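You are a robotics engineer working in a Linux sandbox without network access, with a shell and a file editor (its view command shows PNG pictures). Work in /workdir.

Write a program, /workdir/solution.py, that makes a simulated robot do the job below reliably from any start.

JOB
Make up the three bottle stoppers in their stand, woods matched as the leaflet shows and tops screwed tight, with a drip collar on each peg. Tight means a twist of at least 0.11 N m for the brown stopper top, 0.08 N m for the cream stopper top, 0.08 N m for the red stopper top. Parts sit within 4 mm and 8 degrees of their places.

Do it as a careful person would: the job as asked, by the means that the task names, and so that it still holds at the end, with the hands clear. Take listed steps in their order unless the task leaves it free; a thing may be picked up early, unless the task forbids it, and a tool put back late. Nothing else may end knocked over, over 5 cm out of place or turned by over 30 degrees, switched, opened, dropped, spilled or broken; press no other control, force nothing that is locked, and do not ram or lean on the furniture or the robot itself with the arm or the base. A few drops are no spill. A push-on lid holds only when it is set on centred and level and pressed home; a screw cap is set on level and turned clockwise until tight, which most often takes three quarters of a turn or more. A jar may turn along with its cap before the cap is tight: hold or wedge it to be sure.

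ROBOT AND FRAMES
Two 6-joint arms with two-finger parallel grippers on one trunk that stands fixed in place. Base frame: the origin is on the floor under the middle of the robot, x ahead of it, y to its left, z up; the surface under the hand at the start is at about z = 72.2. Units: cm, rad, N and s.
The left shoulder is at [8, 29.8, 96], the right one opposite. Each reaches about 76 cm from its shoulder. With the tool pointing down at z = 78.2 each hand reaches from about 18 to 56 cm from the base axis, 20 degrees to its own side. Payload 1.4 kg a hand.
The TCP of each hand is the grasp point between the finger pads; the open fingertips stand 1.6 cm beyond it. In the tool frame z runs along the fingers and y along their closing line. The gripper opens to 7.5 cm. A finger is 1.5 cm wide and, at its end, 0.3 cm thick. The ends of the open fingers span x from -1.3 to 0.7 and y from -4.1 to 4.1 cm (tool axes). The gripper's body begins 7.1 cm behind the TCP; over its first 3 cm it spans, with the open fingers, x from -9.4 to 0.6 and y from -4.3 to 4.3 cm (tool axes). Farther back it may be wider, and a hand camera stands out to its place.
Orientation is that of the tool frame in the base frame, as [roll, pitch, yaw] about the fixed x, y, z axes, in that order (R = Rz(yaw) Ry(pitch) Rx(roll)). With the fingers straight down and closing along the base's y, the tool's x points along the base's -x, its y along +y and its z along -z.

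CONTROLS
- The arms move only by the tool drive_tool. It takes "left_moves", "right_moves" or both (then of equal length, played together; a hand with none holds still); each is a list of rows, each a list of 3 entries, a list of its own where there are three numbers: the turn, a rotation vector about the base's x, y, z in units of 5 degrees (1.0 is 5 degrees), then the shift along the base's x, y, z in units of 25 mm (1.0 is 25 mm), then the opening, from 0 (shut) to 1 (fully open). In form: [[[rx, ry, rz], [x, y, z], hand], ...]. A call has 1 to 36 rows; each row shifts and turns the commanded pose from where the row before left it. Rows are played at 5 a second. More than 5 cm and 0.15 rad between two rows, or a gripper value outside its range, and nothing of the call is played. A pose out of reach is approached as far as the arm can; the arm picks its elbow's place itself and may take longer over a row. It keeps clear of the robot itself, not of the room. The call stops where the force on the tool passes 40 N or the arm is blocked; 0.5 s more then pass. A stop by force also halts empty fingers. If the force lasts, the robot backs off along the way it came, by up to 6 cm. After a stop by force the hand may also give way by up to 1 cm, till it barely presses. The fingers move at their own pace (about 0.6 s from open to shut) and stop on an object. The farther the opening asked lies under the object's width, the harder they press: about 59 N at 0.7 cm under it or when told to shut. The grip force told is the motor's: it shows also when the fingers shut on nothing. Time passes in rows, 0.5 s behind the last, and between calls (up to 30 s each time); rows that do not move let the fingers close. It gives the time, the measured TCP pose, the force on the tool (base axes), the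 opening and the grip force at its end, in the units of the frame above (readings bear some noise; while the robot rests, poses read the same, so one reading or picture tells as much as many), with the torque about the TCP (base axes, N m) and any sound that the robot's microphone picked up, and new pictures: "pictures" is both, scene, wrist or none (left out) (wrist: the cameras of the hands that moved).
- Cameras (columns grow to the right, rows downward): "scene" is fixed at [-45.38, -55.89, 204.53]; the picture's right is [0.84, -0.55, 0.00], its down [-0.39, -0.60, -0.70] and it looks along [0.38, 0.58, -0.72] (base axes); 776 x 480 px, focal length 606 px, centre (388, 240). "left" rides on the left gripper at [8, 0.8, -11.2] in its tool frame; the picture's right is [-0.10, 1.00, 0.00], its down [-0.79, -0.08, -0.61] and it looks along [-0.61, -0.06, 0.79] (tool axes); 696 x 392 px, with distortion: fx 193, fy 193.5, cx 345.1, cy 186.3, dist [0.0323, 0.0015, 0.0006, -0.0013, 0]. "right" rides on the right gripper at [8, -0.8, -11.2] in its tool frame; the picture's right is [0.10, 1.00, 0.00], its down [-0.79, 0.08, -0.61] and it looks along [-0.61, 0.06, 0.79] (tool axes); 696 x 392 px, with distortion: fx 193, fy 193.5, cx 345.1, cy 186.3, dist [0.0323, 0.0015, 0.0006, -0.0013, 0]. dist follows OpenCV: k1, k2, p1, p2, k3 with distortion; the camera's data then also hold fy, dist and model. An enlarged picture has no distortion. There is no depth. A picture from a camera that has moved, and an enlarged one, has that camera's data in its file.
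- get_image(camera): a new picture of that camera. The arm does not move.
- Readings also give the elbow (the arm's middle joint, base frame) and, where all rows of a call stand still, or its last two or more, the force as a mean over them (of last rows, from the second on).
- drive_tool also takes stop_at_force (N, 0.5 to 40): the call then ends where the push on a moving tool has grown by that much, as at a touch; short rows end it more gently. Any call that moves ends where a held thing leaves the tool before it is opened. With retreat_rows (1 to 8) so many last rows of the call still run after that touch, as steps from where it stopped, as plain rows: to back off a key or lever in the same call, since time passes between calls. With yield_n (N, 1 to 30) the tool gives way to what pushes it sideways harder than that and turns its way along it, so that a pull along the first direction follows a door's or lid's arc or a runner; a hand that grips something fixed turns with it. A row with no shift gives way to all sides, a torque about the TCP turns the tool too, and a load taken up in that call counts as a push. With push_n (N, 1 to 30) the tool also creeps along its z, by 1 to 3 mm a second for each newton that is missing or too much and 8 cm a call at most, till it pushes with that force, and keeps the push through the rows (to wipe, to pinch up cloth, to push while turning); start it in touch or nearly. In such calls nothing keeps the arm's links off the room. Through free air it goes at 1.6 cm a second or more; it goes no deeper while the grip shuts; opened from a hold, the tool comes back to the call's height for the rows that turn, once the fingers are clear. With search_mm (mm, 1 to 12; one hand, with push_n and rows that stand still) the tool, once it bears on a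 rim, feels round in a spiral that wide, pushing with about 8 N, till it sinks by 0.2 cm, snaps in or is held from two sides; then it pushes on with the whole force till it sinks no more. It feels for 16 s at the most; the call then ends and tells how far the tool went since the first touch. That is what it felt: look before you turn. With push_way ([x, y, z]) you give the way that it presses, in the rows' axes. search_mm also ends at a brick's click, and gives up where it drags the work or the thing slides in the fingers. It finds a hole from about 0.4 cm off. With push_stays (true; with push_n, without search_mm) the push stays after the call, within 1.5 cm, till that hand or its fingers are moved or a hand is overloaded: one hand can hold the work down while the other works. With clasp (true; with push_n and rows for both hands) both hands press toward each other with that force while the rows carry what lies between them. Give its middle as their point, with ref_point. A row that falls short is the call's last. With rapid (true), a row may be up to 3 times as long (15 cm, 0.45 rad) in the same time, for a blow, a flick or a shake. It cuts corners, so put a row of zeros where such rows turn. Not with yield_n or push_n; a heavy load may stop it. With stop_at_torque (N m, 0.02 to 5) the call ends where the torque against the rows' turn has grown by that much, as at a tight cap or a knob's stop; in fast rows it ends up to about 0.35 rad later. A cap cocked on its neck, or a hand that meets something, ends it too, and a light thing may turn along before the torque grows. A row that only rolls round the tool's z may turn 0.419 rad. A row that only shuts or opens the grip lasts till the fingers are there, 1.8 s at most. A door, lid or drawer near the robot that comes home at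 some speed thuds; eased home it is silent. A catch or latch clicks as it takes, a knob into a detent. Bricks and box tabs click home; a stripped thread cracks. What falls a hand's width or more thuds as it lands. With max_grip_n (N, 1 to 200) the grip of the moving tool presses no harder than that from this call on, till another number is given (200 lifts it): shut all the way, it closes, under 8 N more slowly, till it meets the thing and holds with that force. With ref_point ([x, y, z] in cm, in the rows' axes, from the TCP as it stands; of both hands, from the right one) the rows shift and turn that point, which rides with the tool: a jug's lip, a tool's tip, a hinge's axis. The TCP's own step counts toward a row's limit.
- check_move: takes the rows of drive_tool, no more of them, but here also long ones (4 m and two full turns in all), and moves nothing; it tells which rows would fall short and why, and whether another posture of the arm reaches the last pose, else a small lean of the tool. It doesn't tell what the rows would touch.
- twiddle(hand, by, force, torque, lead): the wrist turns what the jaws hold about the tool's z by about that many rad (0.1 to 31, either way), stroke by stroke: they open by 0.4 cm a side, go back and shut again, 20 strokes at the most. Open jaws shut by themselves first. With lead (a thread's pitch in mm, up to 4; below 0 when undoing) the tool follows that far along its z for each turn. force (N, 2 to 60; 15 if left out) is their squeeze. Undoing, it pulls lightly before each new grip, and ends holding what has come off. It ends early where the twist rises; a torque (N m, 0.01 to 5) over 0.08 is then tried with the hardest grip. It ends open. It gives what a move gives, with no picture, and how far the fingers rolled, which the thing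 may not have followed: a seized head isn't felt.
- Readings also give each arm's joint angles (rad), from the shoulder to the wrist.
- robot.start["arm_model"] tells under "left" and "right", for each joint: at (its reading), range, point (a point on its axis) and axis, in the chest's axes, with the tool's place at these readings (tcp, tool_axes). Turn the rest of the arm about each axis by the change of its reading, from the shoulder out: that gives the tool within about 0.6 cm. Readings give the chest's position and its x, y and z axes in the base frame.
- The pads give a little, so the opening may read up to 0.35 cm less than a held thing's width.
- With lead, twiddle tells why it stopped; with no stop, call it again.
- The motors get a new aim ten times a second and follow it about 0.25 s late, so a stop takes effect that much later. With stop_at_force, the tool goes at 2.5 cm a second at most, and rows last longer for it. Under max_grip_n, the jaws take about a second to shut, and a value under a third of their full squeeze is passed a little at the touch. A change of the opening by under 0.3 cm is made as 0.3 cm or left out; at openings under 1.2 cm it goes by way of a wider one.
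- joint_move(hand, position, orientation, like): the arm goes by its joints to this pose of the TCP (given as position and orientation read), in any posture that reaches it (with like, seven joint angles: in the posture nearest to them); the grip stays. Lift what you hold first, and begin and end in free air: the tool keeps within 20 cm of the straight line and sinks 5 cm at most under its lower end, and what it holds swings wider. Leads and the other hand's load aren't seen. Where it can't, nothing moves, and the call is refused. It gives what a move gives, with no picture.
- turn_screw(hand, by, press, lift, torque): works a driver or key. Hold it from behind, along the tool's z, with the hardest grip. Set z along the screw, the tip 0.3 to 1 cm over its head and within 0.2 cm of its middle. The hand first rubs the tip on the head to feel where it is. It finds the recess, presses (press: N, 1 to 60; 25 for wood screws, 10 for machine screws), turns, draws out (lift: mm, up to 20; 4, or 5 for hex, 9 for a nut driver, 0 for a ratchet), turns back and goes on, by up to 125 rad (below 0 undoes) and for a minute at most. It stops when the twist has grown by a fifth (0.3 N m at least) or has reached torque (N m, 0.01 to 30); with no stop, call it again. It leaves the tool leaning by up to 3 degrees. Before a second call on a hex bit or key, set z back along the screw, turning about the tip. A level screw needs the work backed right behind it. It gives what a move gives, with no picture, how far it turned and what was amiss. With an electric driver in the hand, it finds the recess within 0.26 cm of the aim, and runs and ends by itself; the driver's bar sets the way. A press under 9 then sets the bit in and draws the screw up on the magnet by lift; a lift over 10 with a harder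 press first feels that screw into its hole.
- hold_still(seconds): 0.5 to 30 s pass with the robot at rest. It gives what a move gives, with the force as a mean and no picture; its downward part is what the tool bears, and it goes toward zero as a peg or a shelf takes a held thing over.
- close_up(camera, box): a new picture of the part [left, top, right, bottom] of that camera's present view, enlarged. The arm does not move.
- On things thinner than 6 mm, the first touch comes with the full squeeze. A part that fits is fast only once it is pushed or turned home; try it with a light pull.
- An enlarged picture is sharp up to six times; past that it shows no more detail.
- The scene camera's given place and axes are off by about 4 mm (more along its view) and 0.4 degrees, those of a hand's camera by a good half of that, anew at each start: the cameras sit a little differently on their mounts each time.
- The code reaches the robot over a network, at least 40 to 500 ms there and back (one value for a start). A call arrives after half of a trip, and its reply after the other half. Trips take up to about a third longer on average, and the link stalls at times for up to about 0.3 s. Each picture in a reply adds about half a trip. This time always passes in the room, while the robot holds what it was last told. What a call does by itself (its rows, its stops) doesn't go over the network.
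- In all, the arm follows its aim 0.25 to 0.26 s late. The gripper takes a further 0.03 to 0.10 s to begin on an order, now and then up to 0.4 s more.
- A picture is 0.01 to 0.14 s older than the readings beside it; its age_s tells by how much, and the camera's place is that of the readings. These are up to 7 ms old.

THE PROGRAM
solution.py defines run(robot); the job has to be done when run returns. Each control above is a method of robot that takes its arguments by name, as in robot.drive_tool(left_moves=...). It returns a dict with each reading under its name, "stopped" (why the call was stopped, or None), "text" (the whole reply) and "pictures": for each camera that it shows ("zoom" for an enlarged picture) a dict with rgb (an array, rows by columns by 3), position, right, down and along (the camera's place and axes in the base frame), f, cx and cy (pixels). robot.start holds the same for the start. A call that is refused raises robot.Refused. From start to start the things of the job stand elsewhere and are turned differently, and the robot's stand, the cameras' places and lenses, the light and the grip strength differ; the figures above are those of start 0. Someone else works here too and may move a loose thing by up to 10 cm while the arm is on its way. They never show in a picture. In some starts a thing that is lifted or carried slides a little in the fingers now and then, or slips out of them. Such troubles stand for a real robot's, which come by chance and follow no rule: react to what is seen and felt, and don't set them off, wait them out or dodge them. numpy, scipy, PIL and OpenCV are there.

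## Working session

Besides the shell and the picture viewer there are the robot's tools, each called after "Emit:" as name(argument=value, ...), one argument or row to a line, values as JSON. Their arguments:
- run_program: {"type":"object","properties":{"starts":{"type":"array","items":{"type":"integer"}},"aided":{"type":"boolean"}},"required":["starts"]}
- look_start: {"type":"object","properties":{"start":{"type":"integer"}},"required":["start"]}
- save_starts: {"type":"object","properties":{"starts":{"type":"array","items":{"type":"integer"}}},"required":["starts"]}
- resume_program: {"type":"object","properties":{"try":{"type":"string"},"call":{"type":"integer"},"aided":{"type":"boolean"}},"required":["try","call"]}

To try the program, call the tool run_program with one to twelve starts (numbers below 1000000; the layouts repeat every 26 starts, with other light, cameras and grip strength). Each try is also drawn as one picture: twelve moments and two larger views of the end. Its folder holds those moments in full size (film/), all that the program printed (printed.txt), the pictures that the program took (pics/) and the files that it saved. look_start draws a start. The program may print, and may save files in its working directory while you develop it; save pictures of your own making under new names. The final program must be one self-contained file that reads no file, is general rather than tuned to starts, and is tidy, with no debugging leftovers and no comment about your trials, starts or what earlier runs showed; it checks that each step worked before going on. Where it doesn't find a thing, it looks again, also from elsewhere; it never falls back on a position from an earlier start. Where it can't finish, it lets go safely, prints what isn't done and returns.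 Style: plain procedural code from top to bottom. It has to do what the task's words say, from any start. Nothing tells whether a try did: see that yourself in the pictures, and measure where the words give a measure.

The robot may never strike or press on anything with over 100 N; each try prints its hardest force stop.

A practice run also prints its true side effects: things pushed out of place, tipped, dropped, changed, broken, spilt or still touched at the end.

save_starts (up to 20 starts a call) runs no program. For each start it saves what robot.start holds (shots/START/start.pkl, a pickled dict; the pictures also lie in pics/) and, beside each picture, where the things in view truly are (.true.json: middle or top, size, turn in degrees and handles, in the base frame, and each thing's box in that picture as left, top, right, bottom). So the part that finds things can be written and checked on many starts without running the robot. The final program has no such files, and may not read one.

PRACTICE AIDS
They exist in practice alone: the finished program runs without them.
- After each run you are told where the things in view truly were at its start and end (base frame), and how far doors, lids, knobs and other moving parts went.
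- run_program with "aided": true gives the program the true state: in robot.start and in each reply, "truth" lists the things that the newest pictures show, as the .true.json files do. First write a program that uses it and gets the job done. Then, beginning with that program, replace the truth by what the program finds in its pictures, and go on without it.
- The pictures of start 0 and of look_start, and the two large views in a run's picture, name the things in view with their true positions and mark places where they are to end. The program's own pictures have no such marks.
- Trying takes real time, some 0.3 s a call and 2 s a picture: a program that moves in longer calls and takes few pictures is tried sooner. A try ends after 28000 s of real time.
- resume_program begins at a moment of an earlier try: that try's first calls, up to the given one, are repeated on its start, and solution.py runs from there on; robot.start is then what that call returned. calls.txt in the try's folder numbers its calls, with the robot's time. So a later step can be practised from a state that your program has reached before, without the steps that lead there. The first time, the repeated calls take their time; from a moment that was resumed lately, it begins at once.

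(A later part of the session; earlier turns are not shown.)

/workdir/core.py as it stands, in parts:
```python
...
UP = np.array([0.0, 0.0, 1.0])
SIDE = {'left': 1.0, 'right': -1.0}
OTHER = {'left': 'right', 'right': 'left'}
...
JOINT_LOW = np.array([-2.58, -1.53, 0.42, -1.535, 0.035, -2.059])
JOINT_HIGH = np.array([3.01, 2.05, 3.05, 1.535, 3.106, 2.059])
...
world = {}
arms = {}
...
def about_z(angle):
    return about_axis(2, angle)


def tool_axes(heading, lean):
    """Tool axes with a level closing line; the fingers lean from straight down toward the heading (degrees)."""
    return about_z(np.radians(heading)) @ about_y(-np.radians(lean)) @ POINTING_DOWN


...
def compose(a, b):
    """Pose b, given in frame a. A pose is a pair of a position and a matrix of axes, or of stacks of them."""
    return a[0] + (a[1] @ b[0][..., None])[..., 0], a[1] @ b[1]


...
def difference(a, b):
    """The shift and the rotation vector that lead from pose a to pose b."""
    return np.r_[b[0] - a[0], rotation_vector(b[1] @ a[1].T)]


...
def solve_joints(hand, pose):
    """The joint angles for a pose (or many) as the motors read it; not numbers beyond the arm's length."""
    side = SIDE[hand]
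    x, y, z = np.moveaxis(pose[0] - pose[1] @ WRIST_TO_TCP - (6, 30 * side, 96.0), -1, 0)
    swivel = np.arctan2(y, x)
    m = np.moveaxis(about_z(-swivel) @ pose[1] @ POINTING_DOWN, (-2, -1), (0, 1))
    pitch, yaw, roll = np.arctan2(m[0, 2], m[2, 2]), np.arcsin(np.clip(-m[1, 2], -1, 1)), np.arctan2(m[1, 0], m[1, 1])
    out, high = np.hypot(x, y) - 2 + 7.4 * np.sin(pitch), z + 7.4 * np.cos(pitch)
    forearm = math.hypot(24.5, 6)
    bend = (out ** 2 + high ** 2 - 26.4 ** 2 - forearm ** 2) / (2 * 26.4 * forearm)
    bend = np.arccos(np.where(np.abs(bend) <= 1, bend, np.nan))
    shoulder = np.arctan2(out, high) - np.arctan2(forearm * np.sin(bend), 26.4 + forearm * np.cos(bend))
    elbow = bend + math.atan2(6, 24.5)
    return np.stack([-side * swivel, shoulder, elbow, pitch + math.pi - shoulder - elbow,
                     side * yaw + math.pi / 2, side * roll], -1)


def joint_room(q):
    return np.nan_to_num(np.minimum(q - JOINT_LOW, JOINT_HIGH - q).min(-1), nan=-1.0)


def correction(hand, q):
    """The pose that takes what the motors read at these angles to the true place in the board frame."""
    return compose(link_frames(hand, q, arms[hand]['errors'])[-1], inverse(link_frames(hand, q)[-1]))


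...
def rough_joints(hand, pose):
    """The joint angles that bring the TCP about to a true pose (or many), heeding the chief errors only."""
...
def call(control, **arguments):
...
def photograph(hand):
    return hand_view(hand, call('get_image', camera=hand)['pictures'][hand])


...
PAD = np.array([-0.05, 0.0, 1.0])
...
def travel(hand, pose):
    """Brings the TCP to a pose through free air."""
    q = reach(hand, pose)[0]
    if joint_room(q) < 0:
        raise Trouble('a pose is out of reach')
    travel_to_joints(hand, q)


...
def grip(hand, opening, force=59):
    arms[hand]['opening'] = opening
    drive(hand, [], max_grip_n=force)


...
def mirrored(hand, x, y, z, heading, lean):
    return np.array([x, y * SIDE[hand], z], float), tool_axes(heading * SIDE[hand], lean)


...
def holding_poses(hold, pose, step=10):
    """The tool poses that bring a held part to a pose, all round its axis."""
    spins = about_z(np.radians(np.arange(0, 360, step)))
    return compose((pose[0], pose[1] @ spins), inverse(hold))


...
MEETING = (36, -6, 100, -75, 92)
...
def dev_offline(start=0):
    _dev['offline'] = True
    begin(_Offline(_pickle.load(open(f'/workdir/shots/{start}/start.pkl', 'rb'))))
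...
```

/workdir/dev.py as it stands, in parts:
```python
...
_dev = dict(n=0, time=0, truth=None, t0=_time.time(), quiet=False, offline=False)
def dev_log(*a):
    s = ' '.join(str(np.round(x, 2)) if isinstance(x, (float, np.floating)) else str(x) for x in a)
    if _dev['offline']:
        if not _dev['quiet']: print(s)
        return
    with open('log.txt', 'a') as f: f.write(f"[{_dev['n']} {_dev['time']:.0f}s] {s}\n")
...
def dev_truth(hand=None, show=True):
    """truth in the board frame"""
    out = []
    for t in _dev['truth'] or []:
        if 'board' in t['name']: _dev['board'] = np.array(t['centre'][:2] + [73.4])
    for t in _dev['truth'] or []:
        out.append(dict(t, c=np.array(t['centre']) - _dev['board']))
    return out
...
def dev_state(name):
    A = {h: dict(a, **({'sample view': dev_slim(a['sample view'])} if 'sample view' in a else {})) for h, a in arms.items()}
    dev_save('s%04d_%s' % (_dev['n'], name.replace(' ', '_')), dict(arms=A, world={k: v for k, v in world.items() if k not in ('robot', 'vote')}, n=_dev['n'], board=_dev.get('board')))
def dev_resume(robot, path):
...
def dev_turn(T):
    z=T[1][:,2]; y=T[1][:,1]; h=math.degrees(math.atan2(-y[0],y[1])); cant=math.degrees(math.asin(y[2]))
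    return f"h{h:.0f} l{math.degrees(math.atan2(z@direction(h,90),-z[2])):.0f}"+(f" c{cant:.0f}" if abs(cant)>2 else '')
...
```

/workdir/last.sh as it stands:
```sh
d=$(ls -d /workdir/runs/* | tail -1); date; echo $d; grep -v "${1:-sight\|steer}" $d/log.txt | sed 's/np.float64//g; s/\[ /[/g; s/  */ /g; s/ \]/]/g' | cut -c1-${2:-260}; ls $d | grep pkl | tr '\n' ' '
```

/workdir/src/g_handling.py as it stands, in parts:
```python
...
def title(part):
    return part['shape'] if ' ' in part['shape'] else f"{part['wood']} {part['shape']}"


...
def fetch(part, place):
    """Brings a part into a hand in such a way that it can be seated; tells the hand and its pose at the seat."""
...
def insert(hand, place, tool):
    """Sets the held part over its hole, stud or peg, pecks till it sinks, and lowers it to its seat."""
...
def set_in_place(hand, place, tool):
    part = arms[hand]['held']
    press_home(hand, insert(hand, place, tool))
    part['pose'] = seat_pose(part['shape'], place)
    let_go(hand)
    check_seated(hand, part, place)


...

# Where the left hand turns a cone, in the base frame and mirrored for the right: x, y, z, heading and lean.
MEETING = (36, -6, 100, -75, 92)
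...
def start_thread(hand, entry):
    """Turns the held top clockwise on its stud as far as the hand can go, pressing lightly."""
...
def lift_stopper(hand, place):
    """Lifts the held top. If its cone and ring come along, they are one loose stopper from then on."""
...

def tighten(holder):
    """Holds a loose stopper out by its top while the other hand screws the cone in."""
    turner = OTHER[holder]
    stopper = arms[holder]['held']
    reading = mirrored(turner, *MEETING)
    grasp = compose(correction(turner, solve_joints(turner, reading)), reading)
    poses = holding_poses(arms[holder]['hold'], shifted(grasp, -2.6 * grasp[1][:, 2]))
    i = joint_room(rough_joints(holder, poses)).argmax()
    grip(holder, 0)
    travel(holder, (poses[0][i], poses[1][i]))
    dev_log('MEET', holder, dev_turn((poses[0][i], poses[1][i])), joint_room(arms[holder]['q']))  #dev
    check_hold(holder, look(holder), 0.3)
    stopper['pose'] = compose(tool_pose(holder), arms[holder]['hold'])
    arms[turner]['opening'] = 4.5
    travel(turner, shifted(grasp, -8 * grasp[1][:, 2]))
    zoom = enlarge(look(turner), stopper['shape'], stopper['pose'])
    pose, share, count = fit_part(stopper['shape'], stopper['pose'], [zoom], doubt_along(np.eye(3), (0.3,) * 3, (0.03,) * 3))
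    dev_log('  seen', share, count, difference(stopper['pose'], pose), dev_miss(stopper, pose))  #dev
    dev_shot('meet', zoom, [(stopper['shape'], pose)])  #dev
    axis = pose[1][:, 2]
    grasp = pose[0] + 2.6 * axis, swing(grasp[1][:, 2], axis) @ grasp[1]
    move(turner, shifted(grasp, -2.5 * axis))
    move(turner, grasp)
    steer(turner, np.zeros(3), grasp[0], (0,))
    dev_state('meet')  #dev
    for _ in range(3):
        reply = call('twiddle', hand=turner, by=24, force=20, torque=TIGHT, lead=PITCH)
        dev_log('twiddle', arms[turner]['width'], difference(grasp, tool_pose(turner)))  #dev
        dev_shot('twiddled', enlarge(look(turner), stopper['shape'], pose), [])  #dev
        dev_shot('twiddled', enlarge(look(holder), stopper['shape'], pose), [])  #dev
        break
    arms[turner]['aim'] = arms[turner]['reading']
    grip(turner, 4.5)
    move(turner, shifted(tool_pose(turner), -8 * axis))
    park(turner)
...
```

View /workdir/runs/023_start13/film.png

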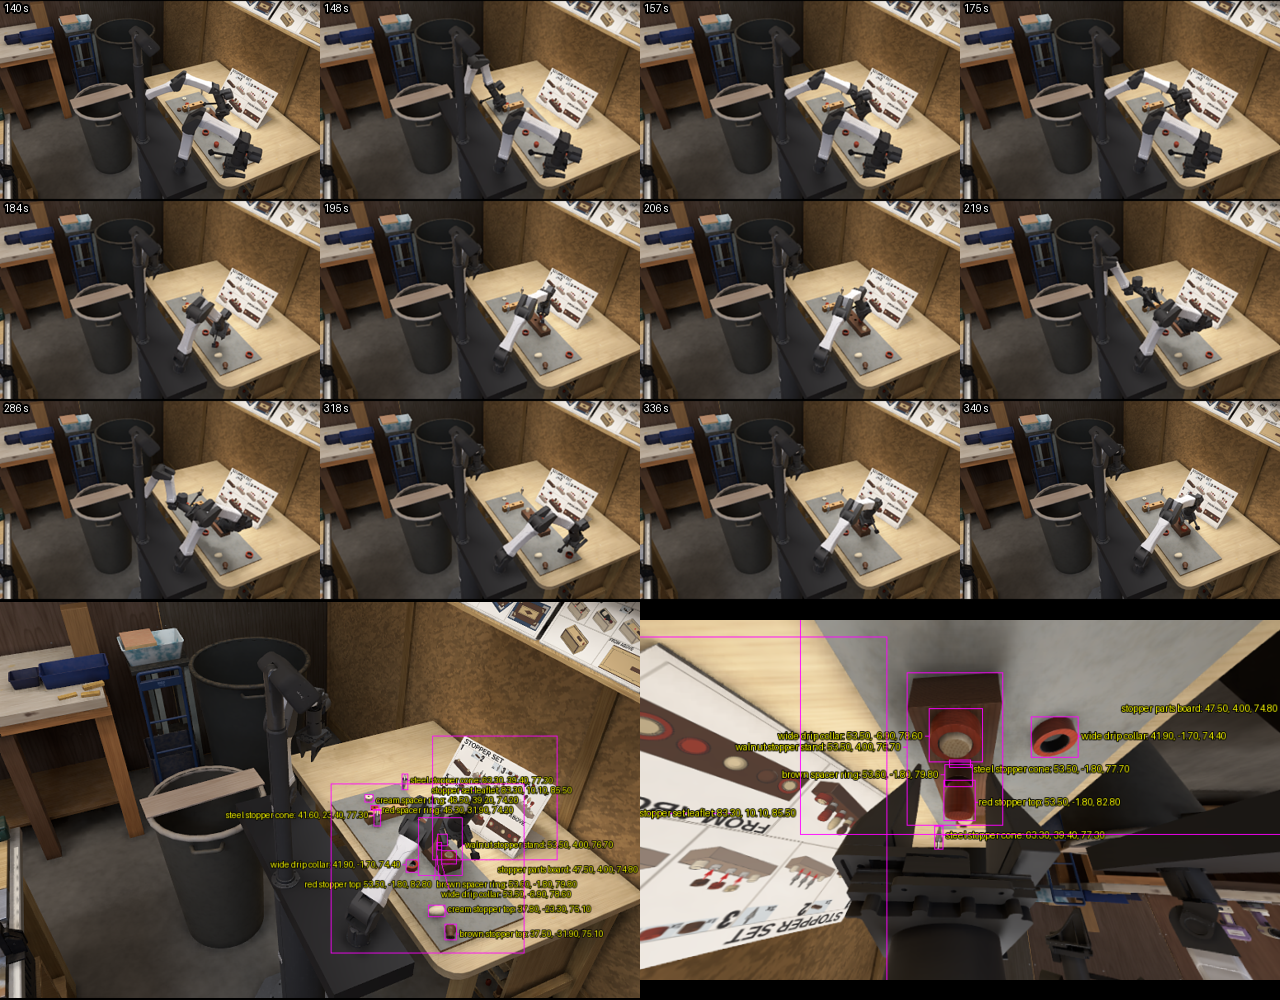

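```bash
cd /workdir && sed -i 's/    shoulder = np.arctan2(out, high)/    upper = np.arctan2(out, high)/; s/return np.stack(\[-side \* swivel, shoulder, elbow, pitch + math.pi - shoulder - elbow,/return np.stack([-side * swivel, upper, elbow, pitch + math.pi - upper - elbow,/' src/a_base.py && python build.py && python - <<'EOF'
from core import *
dev_offline(0)
def show(M):
    p,R=mirrored('left',*M)
    for a in (-2,-1.5,-1,-.5,0,.5,1,1.5,2):
        q=solve_joints('left',(p,R@about_z(a))); print(a,q,joint_room(q).round(2))
show(MEETING)
best=[]
for M in itertools.product(range(28,50,4),range(-14,15,4),(92,96,100,104),range(-100,-20,10),range(30,100,10)):
    p,R=mirrored('left',*M); A=np.arange(-1.6,1.61,.4)
    q=solve_joints('left',(np.tile(p,(len(A),1)),R@about_z(A))); r=np.minimum(q-JOINT_LOW,JOINT_HIGH-q)[:,:5].min()
    if np.isfinite(r): best.append((round(r,2),round(np.abs(q[:,5]).max(),2),M))
best.sort(reverse=True); print(best[:12])
EOF
```

```text
-2 [ 0.57  0.51  2.34 -1.33  0.83  2.03] 0.03
-1.5 [ 0.56  0.44  2.32 -1.24  0.82  1.53] 0.3
-1 [ 0.57  0.36  2.33 -1.16  0.84  1.03] 0.38
-0.5 [ 0.61  0.28  2.36 -1.11  0.87  0.53] 0.43
0 [ 0.66  0.22  2.41 -1.1   0.92  0.03] 0.44
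0.5 [ 0.71  0.2   2.46 -1.13  0.97 -0.48] 0.4
1 [ 0.76  0.23  2.52 -1.21  1.02 -0.98] 0.32
1.5 [ 0.78  0.3   2.55 -1.32  1.04 -1.48] 0.21
2 [ 0.77  0.41  2.55 -1.42  1.03 -1.98] 0.08
[(np.float64(1.22), np.float64(1.56), (44, -14, 92, -50, 60)), (np.float64(1.21), np.float64(1.59), (48, -10, 92, -40, 60)), (np.float64(1.2), np.float64(1.62), (48, -10, 92, -50, 60)), (np.float64(1.2), np.float64(1.59), (44, -10, 100, -50, 60)), (np.float64(1.2), np.float64(1.55), (40, -10, 104, -50, 60)), (np.float64(1.19), np.float64(1.68), (44, -14, 92, -60, 60)), (np.float64(1.19), np.float64(1.66), (44, -14, 92, -40, 60)), (np.float64(1.19), np.float64(1.62), (44, -10, 100, -40, 60)), (np.float64(1.19), np.float64(1.57), (48, -2, 104, -40, 60)), (np.float64(1.19), np.float64(1.57), (48, -2, 96, -40, 50)), (np.float64(1.19), np.float64(1.55), (48, -6, 100, -40, 60)), (np.float64(1.19), np.float64(1.53), (40, -10, 96, -50, 50))]
```

```bash
cd /workdir && cat > t10.py <<'EOF'
from core import *
dev_offline(0)
Ms=np.array(list(itertools.product(range(32,53,4),range(-14,15,4),(94,98,102,106,110),range(-100,-29,10),range(50,101,10))),float)
P=Ms[:,:3]; R=tool_axes(Ms[:,3],Ms[:,4])
room=np.min([np.nan_to_num(np.minimum(q-JOINT_LOW,JOINT_HIGH-q)[:,:5].min(1),nan=-1) for q in [solve_joints('left',(P,R@about_z(a))) for a in np.arange(-2,2.01,.5)]],0)
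j7=np.abs(solve_joints('left',(P,R))[:,5])
ok=(room>0.3)&(j7<0.35); Ms,P,R,room=Ms[ok],P[ok],R[ok],room[ok]; print(ok.sum())
B=(-60,-35,-15,0,15,30,45,65); H=[]
for b in B:
    T=(9.3*UP-tool_axes(0,b)@PAD,tool_axes(0,b)); rr=[]
    for s in range(0,360,10):
        G=compose((P-2.6*R[:,:,2],R@about_z(np.radians(s))),T)
        rr.append(joint_room(solve_joints('right',G)))
    H.append(np.max(rr,0))
H=np.array(H); sc=np.minimum(room,H.min(0))
for i in np.argsort(-sc)[:14]: print(Ms[i],room[i].round(2),H[:,i])
EOF
python t10.py
```

```text
5101
[ 32.   2. 106. -90.  90.] 0.32 [0.92 0.92 0.6  0.31 0.46 0.36 0.31 0.32]
[ 32.   2. 110. -90.  90.] 0.32 [0.97 0.96 0.64 0.31 0.5  0.42 0.4  0.34]
[ 32.   6. 110. -80.  90.] 0.33 [0.97 0.93 0.56 0.2  0.42 0.55 0.48 0.41]
[  32.   -6.  110. -100.   90.] 0.34 [0.84 0.85 0.55 0.18 0.38 0.37 0.34 0.33]
[  32.   -6.  106. -100.   90.] 0.34 [0.82 0.83 0.51 0.18 0.33 0.32 0.29 0.22]
[  32.   -6.  102. -100.   90.] 0.31 [0.82 0.78 0.44 0.17 0.26 0.27 0.24 0.19]
[ 36.   6. 110. -80.  90.] 0.35 [0.91 0.88 0.5  0.15 0.38 0.54 0.52 0.49]
[ 36.   6. 106. -80.  90.] 0.35 [0.97 0.88 0.5  0.15 0.38 0.49 0.49 0.4 ]
[ 32.  -2. 110. -90.  90.] 0.43 [0.93 0.93 0.49 0.13 0.35 0.44 0.41 0.37]
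[ 32.  -2. 106. -90.  90.] 0.43 [0.89 0.88 0.47 0.13 0.35 0.39 0.37 0.27]
[ 40.   6. 106. -80.  90.] 0.33 [0.91 0.83 0.45 0.11 0.35 0.49 0.49 0.49]
[ 40.   6. 110. -80.  90.] 0.33 [0.86 0.83 0.45 0.11 0.35 0.53 0.51 0.49]
[ 36.  -2. 106. -90.  90.] 0.39 [0.93 0.85 0.45 0.11 0.33 0.45 0.38 0.32]
[ 36.  -2. 110. -90.  90.] 0.39 [0.96 0.89 0.47 0.11 0.33 0.49 0.43 0.4 ]
```

```bash
cd /workdir && python - <<'EOF'
g=open('src/g_handling.py').read()
old=g[g.index("# Where the left hand turns"):g.index("PITCH =")]
g=g.replace(old,"# How far up the cone the turning hand has its TCP, the thread's pitch (mm) and the twist asked for (N m).\nCHUCK = 2.6\n")
old=g[g.index("def tighten("):g.index("    grip(holder, 0)\n")]
g=g.replace(old,'''def choose_meeting(holder):
    """Poses in mid air for both hands, such that the one at the cone can roll far either way."""
    turner = OTHER[holder]
    places = np.array(list(itertools.product(range(32, 45, 4), range(-10, 11, 4), (100, 105, 110), range(-100, -39, 10),
                                             range(60, 101, 10))), float)
    readings = places[:, :3] * (1, SIDE[turner], 1), tool_axes(places[:, 3] * SIDE[turner], places[:, 4])
    grasps = compose(correction(turner, arms[turner]['q']), readings)
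    rolled = [rough_joints(turner, (grasps[0], grasps[1] @ about_z(roll))) for roll in np.arange(-1.6, 1.7, 0.4)]
    room = np.min([joint_room(q) for q in rolled], 0)
    cones = grasps[0][:, None] - CHUCK * grasps[1][:, None, :, 2], grasps[1][:, None]
    holds = holding_poses(arms[holder]['hold'], cones)
    merit = np.minimum(room[:, None], 1.5 * joint_room(rough_joints(holder, holds)))
    merit += 0.1 * np.min([np.minimum(q - JOINT_LOW, JOINT_HIGH - q)[:, :5].min(1) for q in rolled], 0)[:, None]
    i, j = np.unravel_index(np.nan_to_num(merit, nan=-1).argmax(), merit.shape)
    dev_log('meeting', places[i], room[i], merit[i, j])  #dev
    return (holds[0][i, j], holds[1][i, j]), (grasps[0][i], grasps[1][i])


def tighten(holder):
    """Holds a loose stopper out by its top while the other hand screws the cone in."""
    turner = OTHER[holder]
    stopper = arms[holder]['held']
    holding, grasp = choose_meeting(holder)
''')
g=g.replace("travel(holder, (poses[0][i], poses[1][i]))","travel(holder, holding)").replace("dev_turn((poses[0][i], poses[1][i])), joint_room","dev_turn(holding), joint_room").replace("pose[0] + 2.6 * axis","pose[0] + CHUCK * axis")
g=g.replace('''    dev_state('meet')  #dev
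''','''    dev_state('meet')  #dev
    dev_hook(holder, turner)  #dev
''')
open('src/g_handling.py','w').write(g)
EOF
cat >> dev.py <<'EOF'
def dev_hook(*a): pass
EOF
cat > exp12.py <<'EOF'
def hook(holder, turner):
    r0 = arms[turner]['reading']; h0 = arms[holder]['reading']
    for kw in (dict(by=3, force=20, lead=1.5), dict(by=3, force=20), dict(by=6, force=40, torque=0.25), dict(by=6, force=40, torque=0.25, lead=1.5), dict(by=8, force=15, torque=0.25, lead=1.5)):
        t = _dev['time']; reply = call('twiddle', hand=turner, **kw)
        d = difference(r0, arms[turner]['reading']); dev_log('   took', _dev['time'] - t, 'moved', d[:3] @ r0[1], d[3:] @ r0[1], arms[turner]['q'], arms[turner]['width'], 'holder', difference(h0, arms[holder]['reading']))
        photograph(holder); T = {t['name'].split()[-1]: t for t in dev_truth() if t['c'][2] > 15}
        if 'top' in T and 'cone' in T: dev_log('   apart', np.linalg.norm(T['top']['c'] - T['cone']['c']) + 3.95 - 1.85, T['cone']['yaw'], T['top']['yaw'])
    raise SystemExit
def run(robot):
    globals()['dev_hook'] = hook
    dev_resume(robot, '/workdir/runs/021_start13/s0112_cone.pkl')
    part = [p for p in world['parts'] if title(p) == 'brown ring'][0]
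    hand, tool = fetch(part, 'right'); set_in_place(hand, 'right', tool)
    part = [p for p in world['parts'] if title(p) == 'red top'][0]
    hand, tool = fetch(part, 'right')
    for k in range(3):
        start_thread(hand, insert(hand, 'right', tool))
        if lift_stopper(hand, 'right'): break
    else: return
    try: tighten(hand)
    except SystemExit: pass
EOF
python build.py exp12.py
```

```text
(no output)
```

Emit:
resume_program(
  try="021_start13",
  call=112,
  aided=true,
)

```text
start 13: the program ran to its end; ended at 590 s after 78 calls; force stops 0; side effects: sp cone2 is still touched; sp top2 is still touched; picture: runs/025_start13/film.png
truly, at the start (base frame, cm): steel stopper cone middle [41.6, 23.4, 77.3], turned -37.0 degrees; cream spacer ring middle [46.5, 39.2, 74.2], turned -34.0 degrees; steel stopper cone middle [63.3, 39.4, 77.3], turned 112.0 degrees; red spacer ring middle [45.3, 31.9, 74.2], turned -161.0 degrees; steel stopper cone middle [62.4, 30.9, 77.3], turned 127.0 degrees; brown spacer ring middle [36.3, 28.6, 74.2], turned 106.0 degrees; wide drip collar middle [41.9, -1.7, 74.4], turned -120.0 degrees; wide drip collar middle [57.0, -30.9, 74.4], turned -156.0 degrees; brown stopper top middle [37.5, -31.9, 75.1], turned -164.0 degrees; cream stopper top middle [37.8, -23.3, 75.1], turned 76.0 degrees; red stopper top middle [42.0, -15.1, 75.2], turned -74.0 degrees
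truly, at the end (base frame, cm): steel stopper cone middle [41.6, 23.4, 77.3], turned -38.0 degrees; cream spacer ring middle [46.5, 39.2, 74.2], turned -34.0 degrees; steel stopper cone middle [63.3, 39.4, 77.3], turned 112.0 degrees; red spacer ring middle [45.3, 31.9, 74.2], turned -161.0 degrees; steel stopper cone middle [42.2, 7.9, 107.8], turned 27.0 degrees; brown spacer ring middle [43.0, 6.0, 107.9], turned -163.0 degrees; wide drip collar middle [41.9, -1.7, 74.4], turned -121.0 degrees; wide drip collar middle [57.0, -30.9, 74.4], turned -156.0 degrees; brown stopper top middle [37.5, -31.9, 75.1], turned -164.0 degrees; cream stopper top middle [37.8, -23.3, 75.1], turned 76.0 degrees; red stopper top middle [44.2, 3.2, 108.1], turned -156.0 degrees; walnut stopper stand middle [53.5, 4.0, 76.7], turned -90.0 degrees; stopper parts board middle [47.5, 4.0, 74.8], turned -90.0 degrees
```

```bash
cd /workdir && sh last.sh 'sight\|steer\|  stand\| hold \| entry\|confirm\|gripped\|seating' 330 | head -110
```

```text
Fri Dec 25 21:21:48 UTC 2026
/workdir/runs/025_start13
[112 0s] PLAN brown ring left 0.48 h-24 l30 opening 4.64 stations 0
[132 159s] peck 0 from [-0.27 0.08 0.49]
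[133 161s] at [0.02 -0.07 -0.]
[134 162s] at [-0.01 0.08 -0.04]
[135 162s] at [-0.03 -0.04 -0.1]
[136 163s] at [0. 0.02 -0.37]
[137 165s] home [-0.02 0.02 -2.07] 0.63
[138 166s] home [0.03 0.04 -2.81] -0.11
[142 168s] SEATED? brown ring right 0.69 62 [0.09 -0.04 -0.03] 1.63 err [0.1 -0.1 0.] tilt 0.0/0
[142 168s] PLAN red top right 0.2 h40 l30 opening 4.85 stations 0
[163 192s] peck 0 from [-0.06 -0.02 0.29]
[164 193s] at [0.13 0.02 -0.82]
[166 198s] stroke 70 [0.1 -0.03 -0.88]
[170 201s] LIFTED? [(0.625329950983054), (0.4919041127356381)] err [0.18 -0.14 -0.17] tilt 0.3/1
[170 201s] meeting [44. 10. 110. -60. 90.] 0.44 0.49
[172 206s] MEET right h-65 l-69 c40 0.44
[177 211s] seen 0.52 210 [-0.04 0.78 -0.17 0. 0. 0.] err [0.04 0.58 -0.16] tilt 90.9/90
[181 288s] call twiddle {'hand': 'left', 'by': 3, 'force': 20, 'lead': 1.5} fingers rolled: 0.559|strokes: 3
[181 288s] took 73.2 moved [0.51 0.53 0.27] [-0.01 0.01 2.05] [0.28 -0.11 2.62 -0.9 0.71 -2.01] 7.51 holder [0.01 -0.09 0.04 -0. -0. -0.]
[182 288s] apart 7.2 26.0 -154.0
[183 353s] call twiddle {'hand': 'left', 'by': 3, 'force': 20} fingers rolled: 0.035|strokes: 2
[183 353s] took 65.3 moved [0.75 0.36 0.72] [-0.05 -0.02 2.11] [0.29 -0.04 2.63 -1.04 0.72 -2.03] 7.48 holder [0.05 -0.11 0.03 -0.01 -0. -0.]
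[184 353s] apart 7.16 26.0 -155.0
[185 420s] call twiddle {'hand': 'left', 'by': 6, 'force': 40, 'torque': 0.25} STOPPED fingers rolled: 0.017|strokes: 1|stopped: the grip shut on nothing
[185 420s] took 67.0 moved [1.15 0.26 0.1] [-0.09 -0.06 2.16] [0.27 0.02 2.67 -1.21 0.69 -2.02] 1.76 holder [0.15 -0.17 -0.01 -0.01 -0.01 -0.01]
[186 420s] apart 7.16 27.0 -155.0
[187 500s] call twiddle {'hand': 'left', 'by': 6, 'force': 40, 'torque': 0.25, 'lead': 1.5} fingers rolled: 0.052|strokes: 3
[187 500s] took 79.9 moved [1.66 0.4 -1.29] [-0.13 -0.1 2.23] [0.22 0.11 2.71 -1.42 0.63 -2.02] 7.45 holder [0.14 -0.14 -0.01 -0.01 -0.01 -0.01]
[188 500s] apart 7.21 28.0 -155.0
[189 590s] call twiddle {'hand': 'left', 'by': 8, 'force': 15, 'torque': 0.25, 'lead': 1.5} STOPPED fingers rolled: 0.035|strokes: 3|stopped: the arm has no room for the strokes
[189 590s] took 89.8 moved [1.3 0.54 1.04] [-0.15 -0.13 2.24] [0.28 0.19 2.64 -1.46 0.68 -2.02] 2.4 holder [0.15 -0.14 0.02 -0.01 -0.01 -0.01]
[190 590s] apart 7.22 27.0 -156.0
s0180_meet.pkl 
```

```bash
cd /workdir && ls && wc -l src/*.py dev.py && cat src/a_base.py
```

```text
ba.py
build.py
cands.pkl
core.py
dev.py
errm.py
errm2.py
errm3.py
exp1.py
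exp10.py
exp11.py
exp12.py
exp2.py
exp3.py
exp4.py
exp5.py
exp6.py
exp7.py
exp8.py
exp9.py
ident.py
kin0.py
last.sh
lay.py
lays
lib0.py
mont.py
pics
runs
shots
solution.py
src
start0
t1.py
t10.py
t2.py
t3.py
t4.py
t5.py
t6.py
t7.py
t8.py
t9.py
track.pkl
track0.py
track2.pkl
truth0.py
v
vis0.py
  364 src/a_base.py
  283 src/b_vision.py
  138 src/c_parts.py
  223 src/c_search.py
  156 src/d_motion.py
  131 src/e_looking.py
  156 src/f_planning.py
  349 src/g_handling.py
  110 dev.py
 1910 total
"""Makes up three bottle stoppers in their stand and puts a drip collar on each peg.

Lengths are in cm. Unless said otherwise, places are in the board frame: its origin is the middle of the
parts board's top face, x points away from the robot, y to its left and z up. The hand cameras tie each
arm to that frame: every picture of the board, rack and stand refines a model of the arm's errors.
"""
import itertools
import math

import cv2
import numpy as np
from scipy.spatial.transform import Rotation

UP = np.array([0.0, 0.0, 1.0])
SIDE = {'left': 1.0, 'right': -1.0}
OTHER = {'left': 'right', 'right': 'left'}

# The robot: joint ranges, and what a hand carries, in tool axes.
JOINT_LOW = np.array([-2.58, -1.53, 0.42, -1.535, 0.035, -2.059])
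JOINT_HIGH = np.array([3.01, 2.05, 3.05, 1.535, 3.106, 2.059])
WRIST_TO_TCP = np.array([4.4, 0.0, 16.63])
POINTING_DOWN = np.diag([-1.0, 1.0, -1.0])
FULL_OPENING = 7.5

# The furniture of the job.
BOARD_HEIGHT = 73.4
TABLE = -1.2
BOARD = (np.array([-16.0, -40.0, TABLE]), np.array([16.0, 40.0, 0.0]))
RACK = (np.array([-8.8, 20.7, 0.0]), np.array([8.8, 24.3, 4.0]))
STAND = (np.array([-4.0, -13.5, 0.0]), np.array([4.0, 13.5, 4.2]))
LEAFLET = (np.array([-0.2, -21.3, -0.6]), np.array([14.0, 21.3, 30.2]))
LEAFLET_LEAN = math.radians(29.4)
HOLES = {'left': 5.8, 'middle': 0.0, 'right': -5.8}
PEGS = {'left': 11.0, 'right': -11.0}

# The leaflet's woods for each hole: the ring's, then the top's.
WOODS = {'left': ('cream', 'brown'), 'middle': ('red', 'cream'), 'right': ('brown', 'red')}
KIT = ([('cone', 'steel')] * 3 + [('ring', ring) for ring, _ in WOODS.values()]
       + [(top + ' top', top) for _, top in WOODS.values()] + [('collar', 'red')] * 2)

# The parts are solids of revolution: rows of radius and height, from the end that goes down.
BORE = [(0, 1.5), (0.4, 1.5), (0.4, 0)]
PROFILES = {
    'cone': [(0, 0), (0.23, 0), (0.95, 3.0), (1.0, 3.8), (1.24, 3.8), (1.24, 5.2), (0.39, 5.2), (0.39, 7.75),
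             (0.3, 7.9), (0, 7.9)],
    'ring': [(0.44, 0), (1.58, 0), (1.58, 1.6), (0.44, 1.6)],
    'collar': [(1.62, 0), (2.38, 0), (2.38, 2.0), (1.62, 2.0)],
    'red top': BORE + [(1.29, 0), (1.33, 0.35), (1.52, 0.7), (1.65, 1.4), (1.7, 2.1), (1.69, 2.8), (1.56, 3.4),
                       (1.39, 3.7), (0, 3.7)],
    'brown top': BORE + [(1.29, 0), (1.28, 0.3), (1.13, 0.7), (1.17, 1.1), (1.39, 1.5), (1.7, 2.1), (1.79, 2.75),
                         (1.67, 3.35), (1.32, 3.9), (0.71, 4.29), (0, 4.4)],
    'cream top': BORE + [(1.3, 0), (1.555, 0.55), (1.69, 1.3), (1.7, 2.1), (1.58, 2.9), (1.345, 3.7), (1.01, 4.35),
                         (0.58, 4.78), (0, 4.9)],
    'peg': [(0, 0), (1.5, 0), (1.5, 2.15), (1.3, 2.4), (0, 2.4)]}
# A stopper is a cone, a ring and a top in one; its top stands higher while it is loose.
TOP_HEIGHTS = {f'{state} {wood} stopper': (wood + ' top', height)
               for _, wood in WOODS.values() for state, height in (('loose', 7.2), ('tight', 6.8))}
PROFILES.update({shape: PROFILES['cone'][:6] + [(1.58, 5.2), (1.58, height)]
                 + [(r, z + height) for r, z in PROFILES[top][len(BORE):]] for shape, (top, height) in TOP_HEIGHTS.items()})
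CONE_BANDS = (1.9, 2.0, 2.4, 2.5, 2.9, 3.0)

# For each kind of part: how high its foot is on its seat, and how high where it first meets the hole, stud or peg.
SEATED = {'cone': 0.4, 'ring': 5.6, 'top': 7.65, 'stopper': 0.4, 'collar': 4.2}
ENTRY = {'cone': 4.2, 'ring': 8.3, 'top': 8.3, 'stopper': 4.2, 'collar': 6.5}

world = {}
arms = {}


class Trouble(Exception):
    """A step did not work out; the caller looks again and tries anew."""


# ---------------------------------------------------------------- geometry

def unit(v):
    return v / (np.linalg.norm(v, axis=-1, keepdims=True) + 1e-12)


def rotation(vector):
    """The matrix of a rotation vector, or the matrices of rows of them."""
    vector = np.array(vector, float)
    return cv2.Rodrigues(vector)[0] if vector.ndim == 1 else Rotation.from_rotvec(vector).as_matrix()


def rotation_vector(matrix):
    skew = np.array([matrix[2, 1] - matrix[1, 2], matrix[0, 2] - matrix[2, 0], matrix[1, 0] - matrix[0, 1]])
    if np.trace(matrix) < -0.99:
        return cv2.Rodrigues(np.array(matrix))[0].ravel()
    return unit(skew) * math.atan2(np.linalg.norm(skew), np.trace(matrix) - 1)


def about_axis(axis, angle):
    """The matrix (or matrices) of a turn about the x (0), y (1) or z (2) axis."""
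    a, b = (axis + 1) % 3, (axis + 2) % 3
    matrix = np.zeros(np.shape(angle) + (3, 3))
    matrix[..., axis, axis] = 1
    matrix[..., a, a] = matrix[..., b, b] = np.cos(angle)
    matrix[..., b, a] = np.sin(angle)
    matrix[..., a, b] = -matrix[..., b, a]
    return matrix


def about_x(angle):
    return about_axis(0, angle)


def about_y(angle):
    return about_axis(1, angle)


def about_z(angle):
    return about_axis(2, angle)


def tool_axes(heading, lean):
    """Tool axes with a level closing line; the fingers lean from straight down toward the heading (degrees)."""
    return about_z(np.radians(heading)) @ about_y(-np.radians(lean)) @ POINTING_DOWN


def direction(heading, tilt):
    """The unit vector that is tilted from straight up toward the heading (degrees)."""
    return about_z(np.radians(heading)) @ about_y(np.radians(tilt)) @ UP


def angle_between(a, b):
    return math.degrees(math.atan2(np.linalg.norm(np.cross(a, b)), np.dot(a, b)))


def swing(a, b):
    """The shortest rotation that takes direction a to direction b."""
    pivot = np.cross(a, b)
    if np.linalg.norm(pivot) < 1e-6:
        pivot = np.cross(a, [0.3, 0.9, 0.1])
    return rotation(unit(pivot) * math.radians(angle_between(a, b)))


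def compose(a, b):
    """Pose b, given in frame a. A pose is a pair of a position and a matrix of axes, or of stacks of them."""
    return a[0] + (a[1] @ b[0][..., None])[..., 0], a[1] @ b[1]


def inverse(a):
    back = np.swapaxes(a[1], -1, -2)
    return -(back @ a[0][..., None])[..., 0], back


def shifted(pose, step):
    return pose[0] + step, pose[1]


def turned(pose, point, matrix):
    return point + matrix @ (pose[0] - point), matrix @ pose[1]


def difference(a, b):
    """The shift and the rotation vector that lead from pose a to pose b."""
    return np.r_[b[0] - a[0], rotation_vector(b[1] @ a[1].T)]


def nudged(pose, change):
    return pose[0] + change[:3], rotation(change[3:6]) @ pose[1]


def box_distance(points, box):
    out = np.maximum(box[0] - points, points - box[1])
    return np.linalg.norm(np.maximum(out, 0), axis=-1) + np.minimum(out.max(-1), 0)


def in_stand_axes(points):
    return (points - world['stand'][0]) @ world['stand'][1]


def surface_height(points, margin=0.0):
    """The height of the table, the board, the rack or the stand under each point."""
    height = np.full(points.shape[:-1], TABLE)
    for places, (low, high) in ((points, BOARD), (points, RACK), (in_stand_axes(points), STAND)):
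        height[((places[..., :2] > low[:2] + margin) & (places[..., :2] < high[:2] - margin)).all(-1)] = high[2]
    return height


def furniture_distance(points):
    return np.min([points[..., 2] - TABLE, box_distance(points, BOARD), box_distance(points, RACK),
                   box_distance(in_stand_axes(points), STAND)], 0)


def on_stand(y, z):
    return compose(world['stand'], (np.array([0.0, y, z]), np.eye(3)))


def kind(shape):
    return shape.split()[-1]


def seat_pose(shape, place):
    """The pose of a part at the left, middle or right place for its kind."""
    return on_stand((PEGS if shape == 'collar' else HOLES)[place], SEATED[kind(shape)])


# ---------------------------------------------------------------- the arms' kinematics and errors

def link_frames(hand, q, errors=None):
    """The frames from the arm's foot to its TCP; errors holds a small shift and turn ahead of each joint."""
    side, q = SIDE[hand], q.T
    links = [(about_z(-side * q[0]), (2, 0, 0)), (about_y(q[1]), (0, 0, 26.4)),
             (about_y(q[2] - math.pi / 2), (24.5, 0, 6)), (about_y(q[3] - math.pi / 2), (0, 0, -7.4)),
             (about_x(side * (q[4] - math.pi / 2)), (0, 0, 0)), (about_z(side * q[5]) @ POINTING_DOWN, WRIST_TO_TCP)]
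    position, axes = np.array([6, 30 * side, 96.0]), np.eye(3)
    frames = []
    for i, (turn, offset) in enumerate(links):
        if errors is not None:
            position, axes = position + axes @ errors[i, :3], axes @ rotation(errors[i, 3:])
        frames.append((position, axes))
        axes = axes @ turn
        position = position + axes @ offset
    return frames + [(position, axes)]


def solve_joints(hand, pose):
    """The joint angles for a pose (or many) as the motors read it; not numbers beyond the arm's length."""
    side = SIDE[hand]
    x, y, z = np.moveaxis(pose[0] - pose[1] @ WRIST_TO_TCP - (6, 30 * side, 96.0), -1, 0)
    swivel = np.arctan2(y, x)
    m = np.moveaxis(about_z(-swivel) @ pose[1] @ POINTING_DOWN, (-2, -1), (0, 1))
    pitch, yaw, roll = np.arctan2(m[0, 2], m[2, 2]), np.arcsin(np.clip(-m[1, 2], -1, 1)), np.arctan2(m[1, 0], m[1, 1])
    out, high = np.hypot(x, y) - 2 + 7.4 * np.sin(pitch), z + 7.4 * np.cos(pitch)
    forearm = math.hypot(24.5, 6)
    bend = (out ** 2 + high ** 2 - 26.4 ** 2 - forearm ** 2) / (2 * 26.4 * forearm)
    bend = np.arccos(np.where(np.abs(bend) <= 1, bend, np.nan))
    upper = np.arctan2(out, high) - np.arctan2(forearm * np.sin(bend), 26.4 + forearm * np.cos(bend))
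    elbow = bend + math.atan2(6, 24.5)
    return np.stack([-side * swivel, upper, elbow, pitch + math.pi - upper - elbow,
                     side * yaw + math.pi / 2, side * roll], -1)


def joint_room(q):
    return np.nan_to_num(np.minimum(q - JOINT_LOW, JOINT_HIGH - q).min(-1), nan=-1.0)


def correction(hand, q):
    """The pose that takes what the motors read at these angles to the true place in the board frame."""
    return compose(link_frames(hand, q, arms[hand]['errors'])[-1], inverse(link_frames(hand, q)[-1]))


def shoulder(hand):
    return np.array([6, 30 * SIDE[hand], 96.0]) + arms[hand]['errors'][0, :3]


def rough_joints(hand, pose):
    """The joint angles that bring the TCP about to a true pose (or many), heeding the chief errors only."""
    errors = arms[hand]['errors']
    foot = np.array([6, 30 * SIDE[hand], 96.0])
    turn = rotation(errors[0, 3:])
    q = solve_joints(hand, ((pose[0] - foot - errors[0, :3]) @ turn + foot, turn.T @ pose[1]))
    return q - (0, errors[1, 4], errors[2, 4], errors[3, 4], SIDE[hand] * errors[4, 3], SIDE[hand] * errors[5, 5])


def reach(hand, pose):
    """The joint angles and the reading that bring the TCP truly to a pose."""
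    q = rough_joints(hand, pose)
    for _ in range(3):
        reading = compose(inverse(correction(hand, q if np.isfinite(q).all() else arms[hand]['q'])), pose)
        q = solve_joints(hand, reading)
    return q, reading


def tool_pose(hand):
    return compose(correction(hand, arms[hand]['q']), arms[hand]['reading'])


def expected_eye(hand, q, given):
    """The true pose of a hand camera whose given pose was read at q, and how it depends on the errors."""
    errors = arms[hand]['errors']
    frames = link_frames(hand, q, errors)
    position, axes = compose(frames[-1], compose(inverse(link_frames(hand, q)[-1]), given))
    tool = frames[-1][1]
    position, axes = position + tool @ errors[6, :3], rotation(tool @ errors[6, 3:]) @ axes
    slopes = np.zeros((6, 7, 6))
    for i, (origin, frame) in enumerate(frames[:-1] + [(position, tool)]):
        slopes[:3, i, :3] = frame if i else np.eye(3)
        slopes[:3, i, 3:] = np.cross(frame.T, position - origin).T
        slopes[3:, i, 3:] = frame
    return (position, axes), slopes.reshape(6, 42)


def calibrate(hand):
    """Fits the arm's errors to the camera poses that were measured so far; later ones count for more."""
    arm = arms[hand]
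    spread = np.tile([0.12, 0.12, 0.12, 0.008, 0.008, 0.008], (7, 1))
    spread[0] = arm['foot_spread']
    spread[3, 4], spread[4, 3], spread[5, 5], spread[5, 2] = 0.06, 0.04, 0.07, 0.4
    spread[6] = *arm['mount_spread'], 0.005, 0.005, 0.005
    mean = np.zeros((7, 6))
    mean[0] = arm['foot']
    mean[6, :3] = arm['mount']
    for _ in range(3 if len(arm['sightings']) < 8 else 1):
        matrix = np.diag(spread.ravel() ** -2.0)
        vector = matrix @ (mean - arm['errors']).ravel()
        for age, (q, given, seen, information) in enumerate(arm['sightings'][::-1]):
            eye, slopes = expected_eye(hand, q, given)
            noise = np.diag([0.03 ** 2] * 3 + [0.0012 ** 2] * 3) * (1 + age / 6)
            weight = np.linalg.inv(np.linalg.inv(information) + noise)
            miss = difference(eye, seen)
            weight /= 1 + (miss @ weight @ miss) / 40 * (len(arm['sightings']) >= 8)
            matrix += slopes.T @ weight @ slopes
            vector += slopes.T @ weight @ miss
        arm['doubt'] = np.linalg.inv(matrix)
        arm['errors'] = arm['errors'] + (arm['doubt'] @ vector).reshape(7, 6)


# ---------------------------------------------------------------- talking to the robot

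def take_readings(reply):
    for hand, arm in arms.items():
        if hand + '_position' in reply:
            roll, pitch, yaw = reply[hand + '_orientation']
            arm['reading'] = np.array(reply[hand + '_position'], float), about_z(yaw) @ about_y(pitch) @ about_x(roll)
            arm['q'] = np.delete(np.array(reply[hand + '_joint angles'], float), 2)
            arm['width'] = reply[hand + '_width']


def call(control, **arguments):
    try:
        reply = getattr(world['robot'], control)(**arguments)
    except world['robot'].Refused as refusal:
        raise Trouble(f'{control} was refused: {refusal}') from refusal
    take_readings(reply)
    dev_call(control, arguments, reply)  #dev
    return reply


def begin(robot):
    world.clear()
    world.update(robot=robot, stand=(np.array([6.0, 0.0, 0.0]), np.eye(3)), leaflet=None,
                 parts=[dict(shape=shape, wood=wood, pose=None, place=None) for shape, wood in KIT])
    for hand in SIDE:
        arms[hand] = dict(errors=np.zeros((7, 6)), sightings=[], mount=np.zeros(3), mount_spread=np.full(3, 0.25),
                          foot=np.array([-47, 0, -BOARD_HEIGHT, 0, 0, 0]), opening=FULL_OPENING, held=None,
                          foot_spread=np.array([20, 20, 0.7, 0.008, 0.008, 0.1]))
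        calibrate(hand)
    take_readings(robot.start)
    for arm in arms.values():
        arm['aim'] = arm['reading']


def drive(hand, readings, pace=1.0, rests=1, **options):
    """Drives the aim through poses given as readings; tells the reply of the last call."""
    arm = arms[hand]
    share = float(np.clip(arm['opening'] / FULL_OPENING, 0, 1))
    stops = [arm['aim']] + list(readings)
    legs = [difference(a, b) for a, b in zip(stops, stops[1:])]
    marks = np.cumsum([0] + [max(np.linalg.norm(leg[:3]) / 3.8, np.linalg.norm(leg[3:]) / 0.14, 1e-6) / pace for leg in legs])
    aims = stops[:1]
    for mark in np.linspace(0, marks[-1], math.ceil(marks[-1]) + 1)[1:]:
        i = min(np.searchsorted(marks, mark), len(legs)) - 1
        aims.append(nudged(stops[i], legs[i] * (mark - marks[i]) / (marks[i + 1] - marks[i])))
    steps = [difference(a, b) for a, b in zip(aims, aims[1:])] + [np.zeros(6)] * rests
    rows = [[(s[3:] / math.radians(5)).tolist(), (s[:3] / 2.5).tolist(), share] for s in steps]
    for first in range(0, len(rows), 36):
        reply = call('drive_tool', pictures='none', **{hand + '_moves': rows[first:first + 36]}, **options)
        if reply['stopped']:
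            break
    arm['aim'] = arm['reading'] if reply['stopped'] else aims[-1]
    return reply
```

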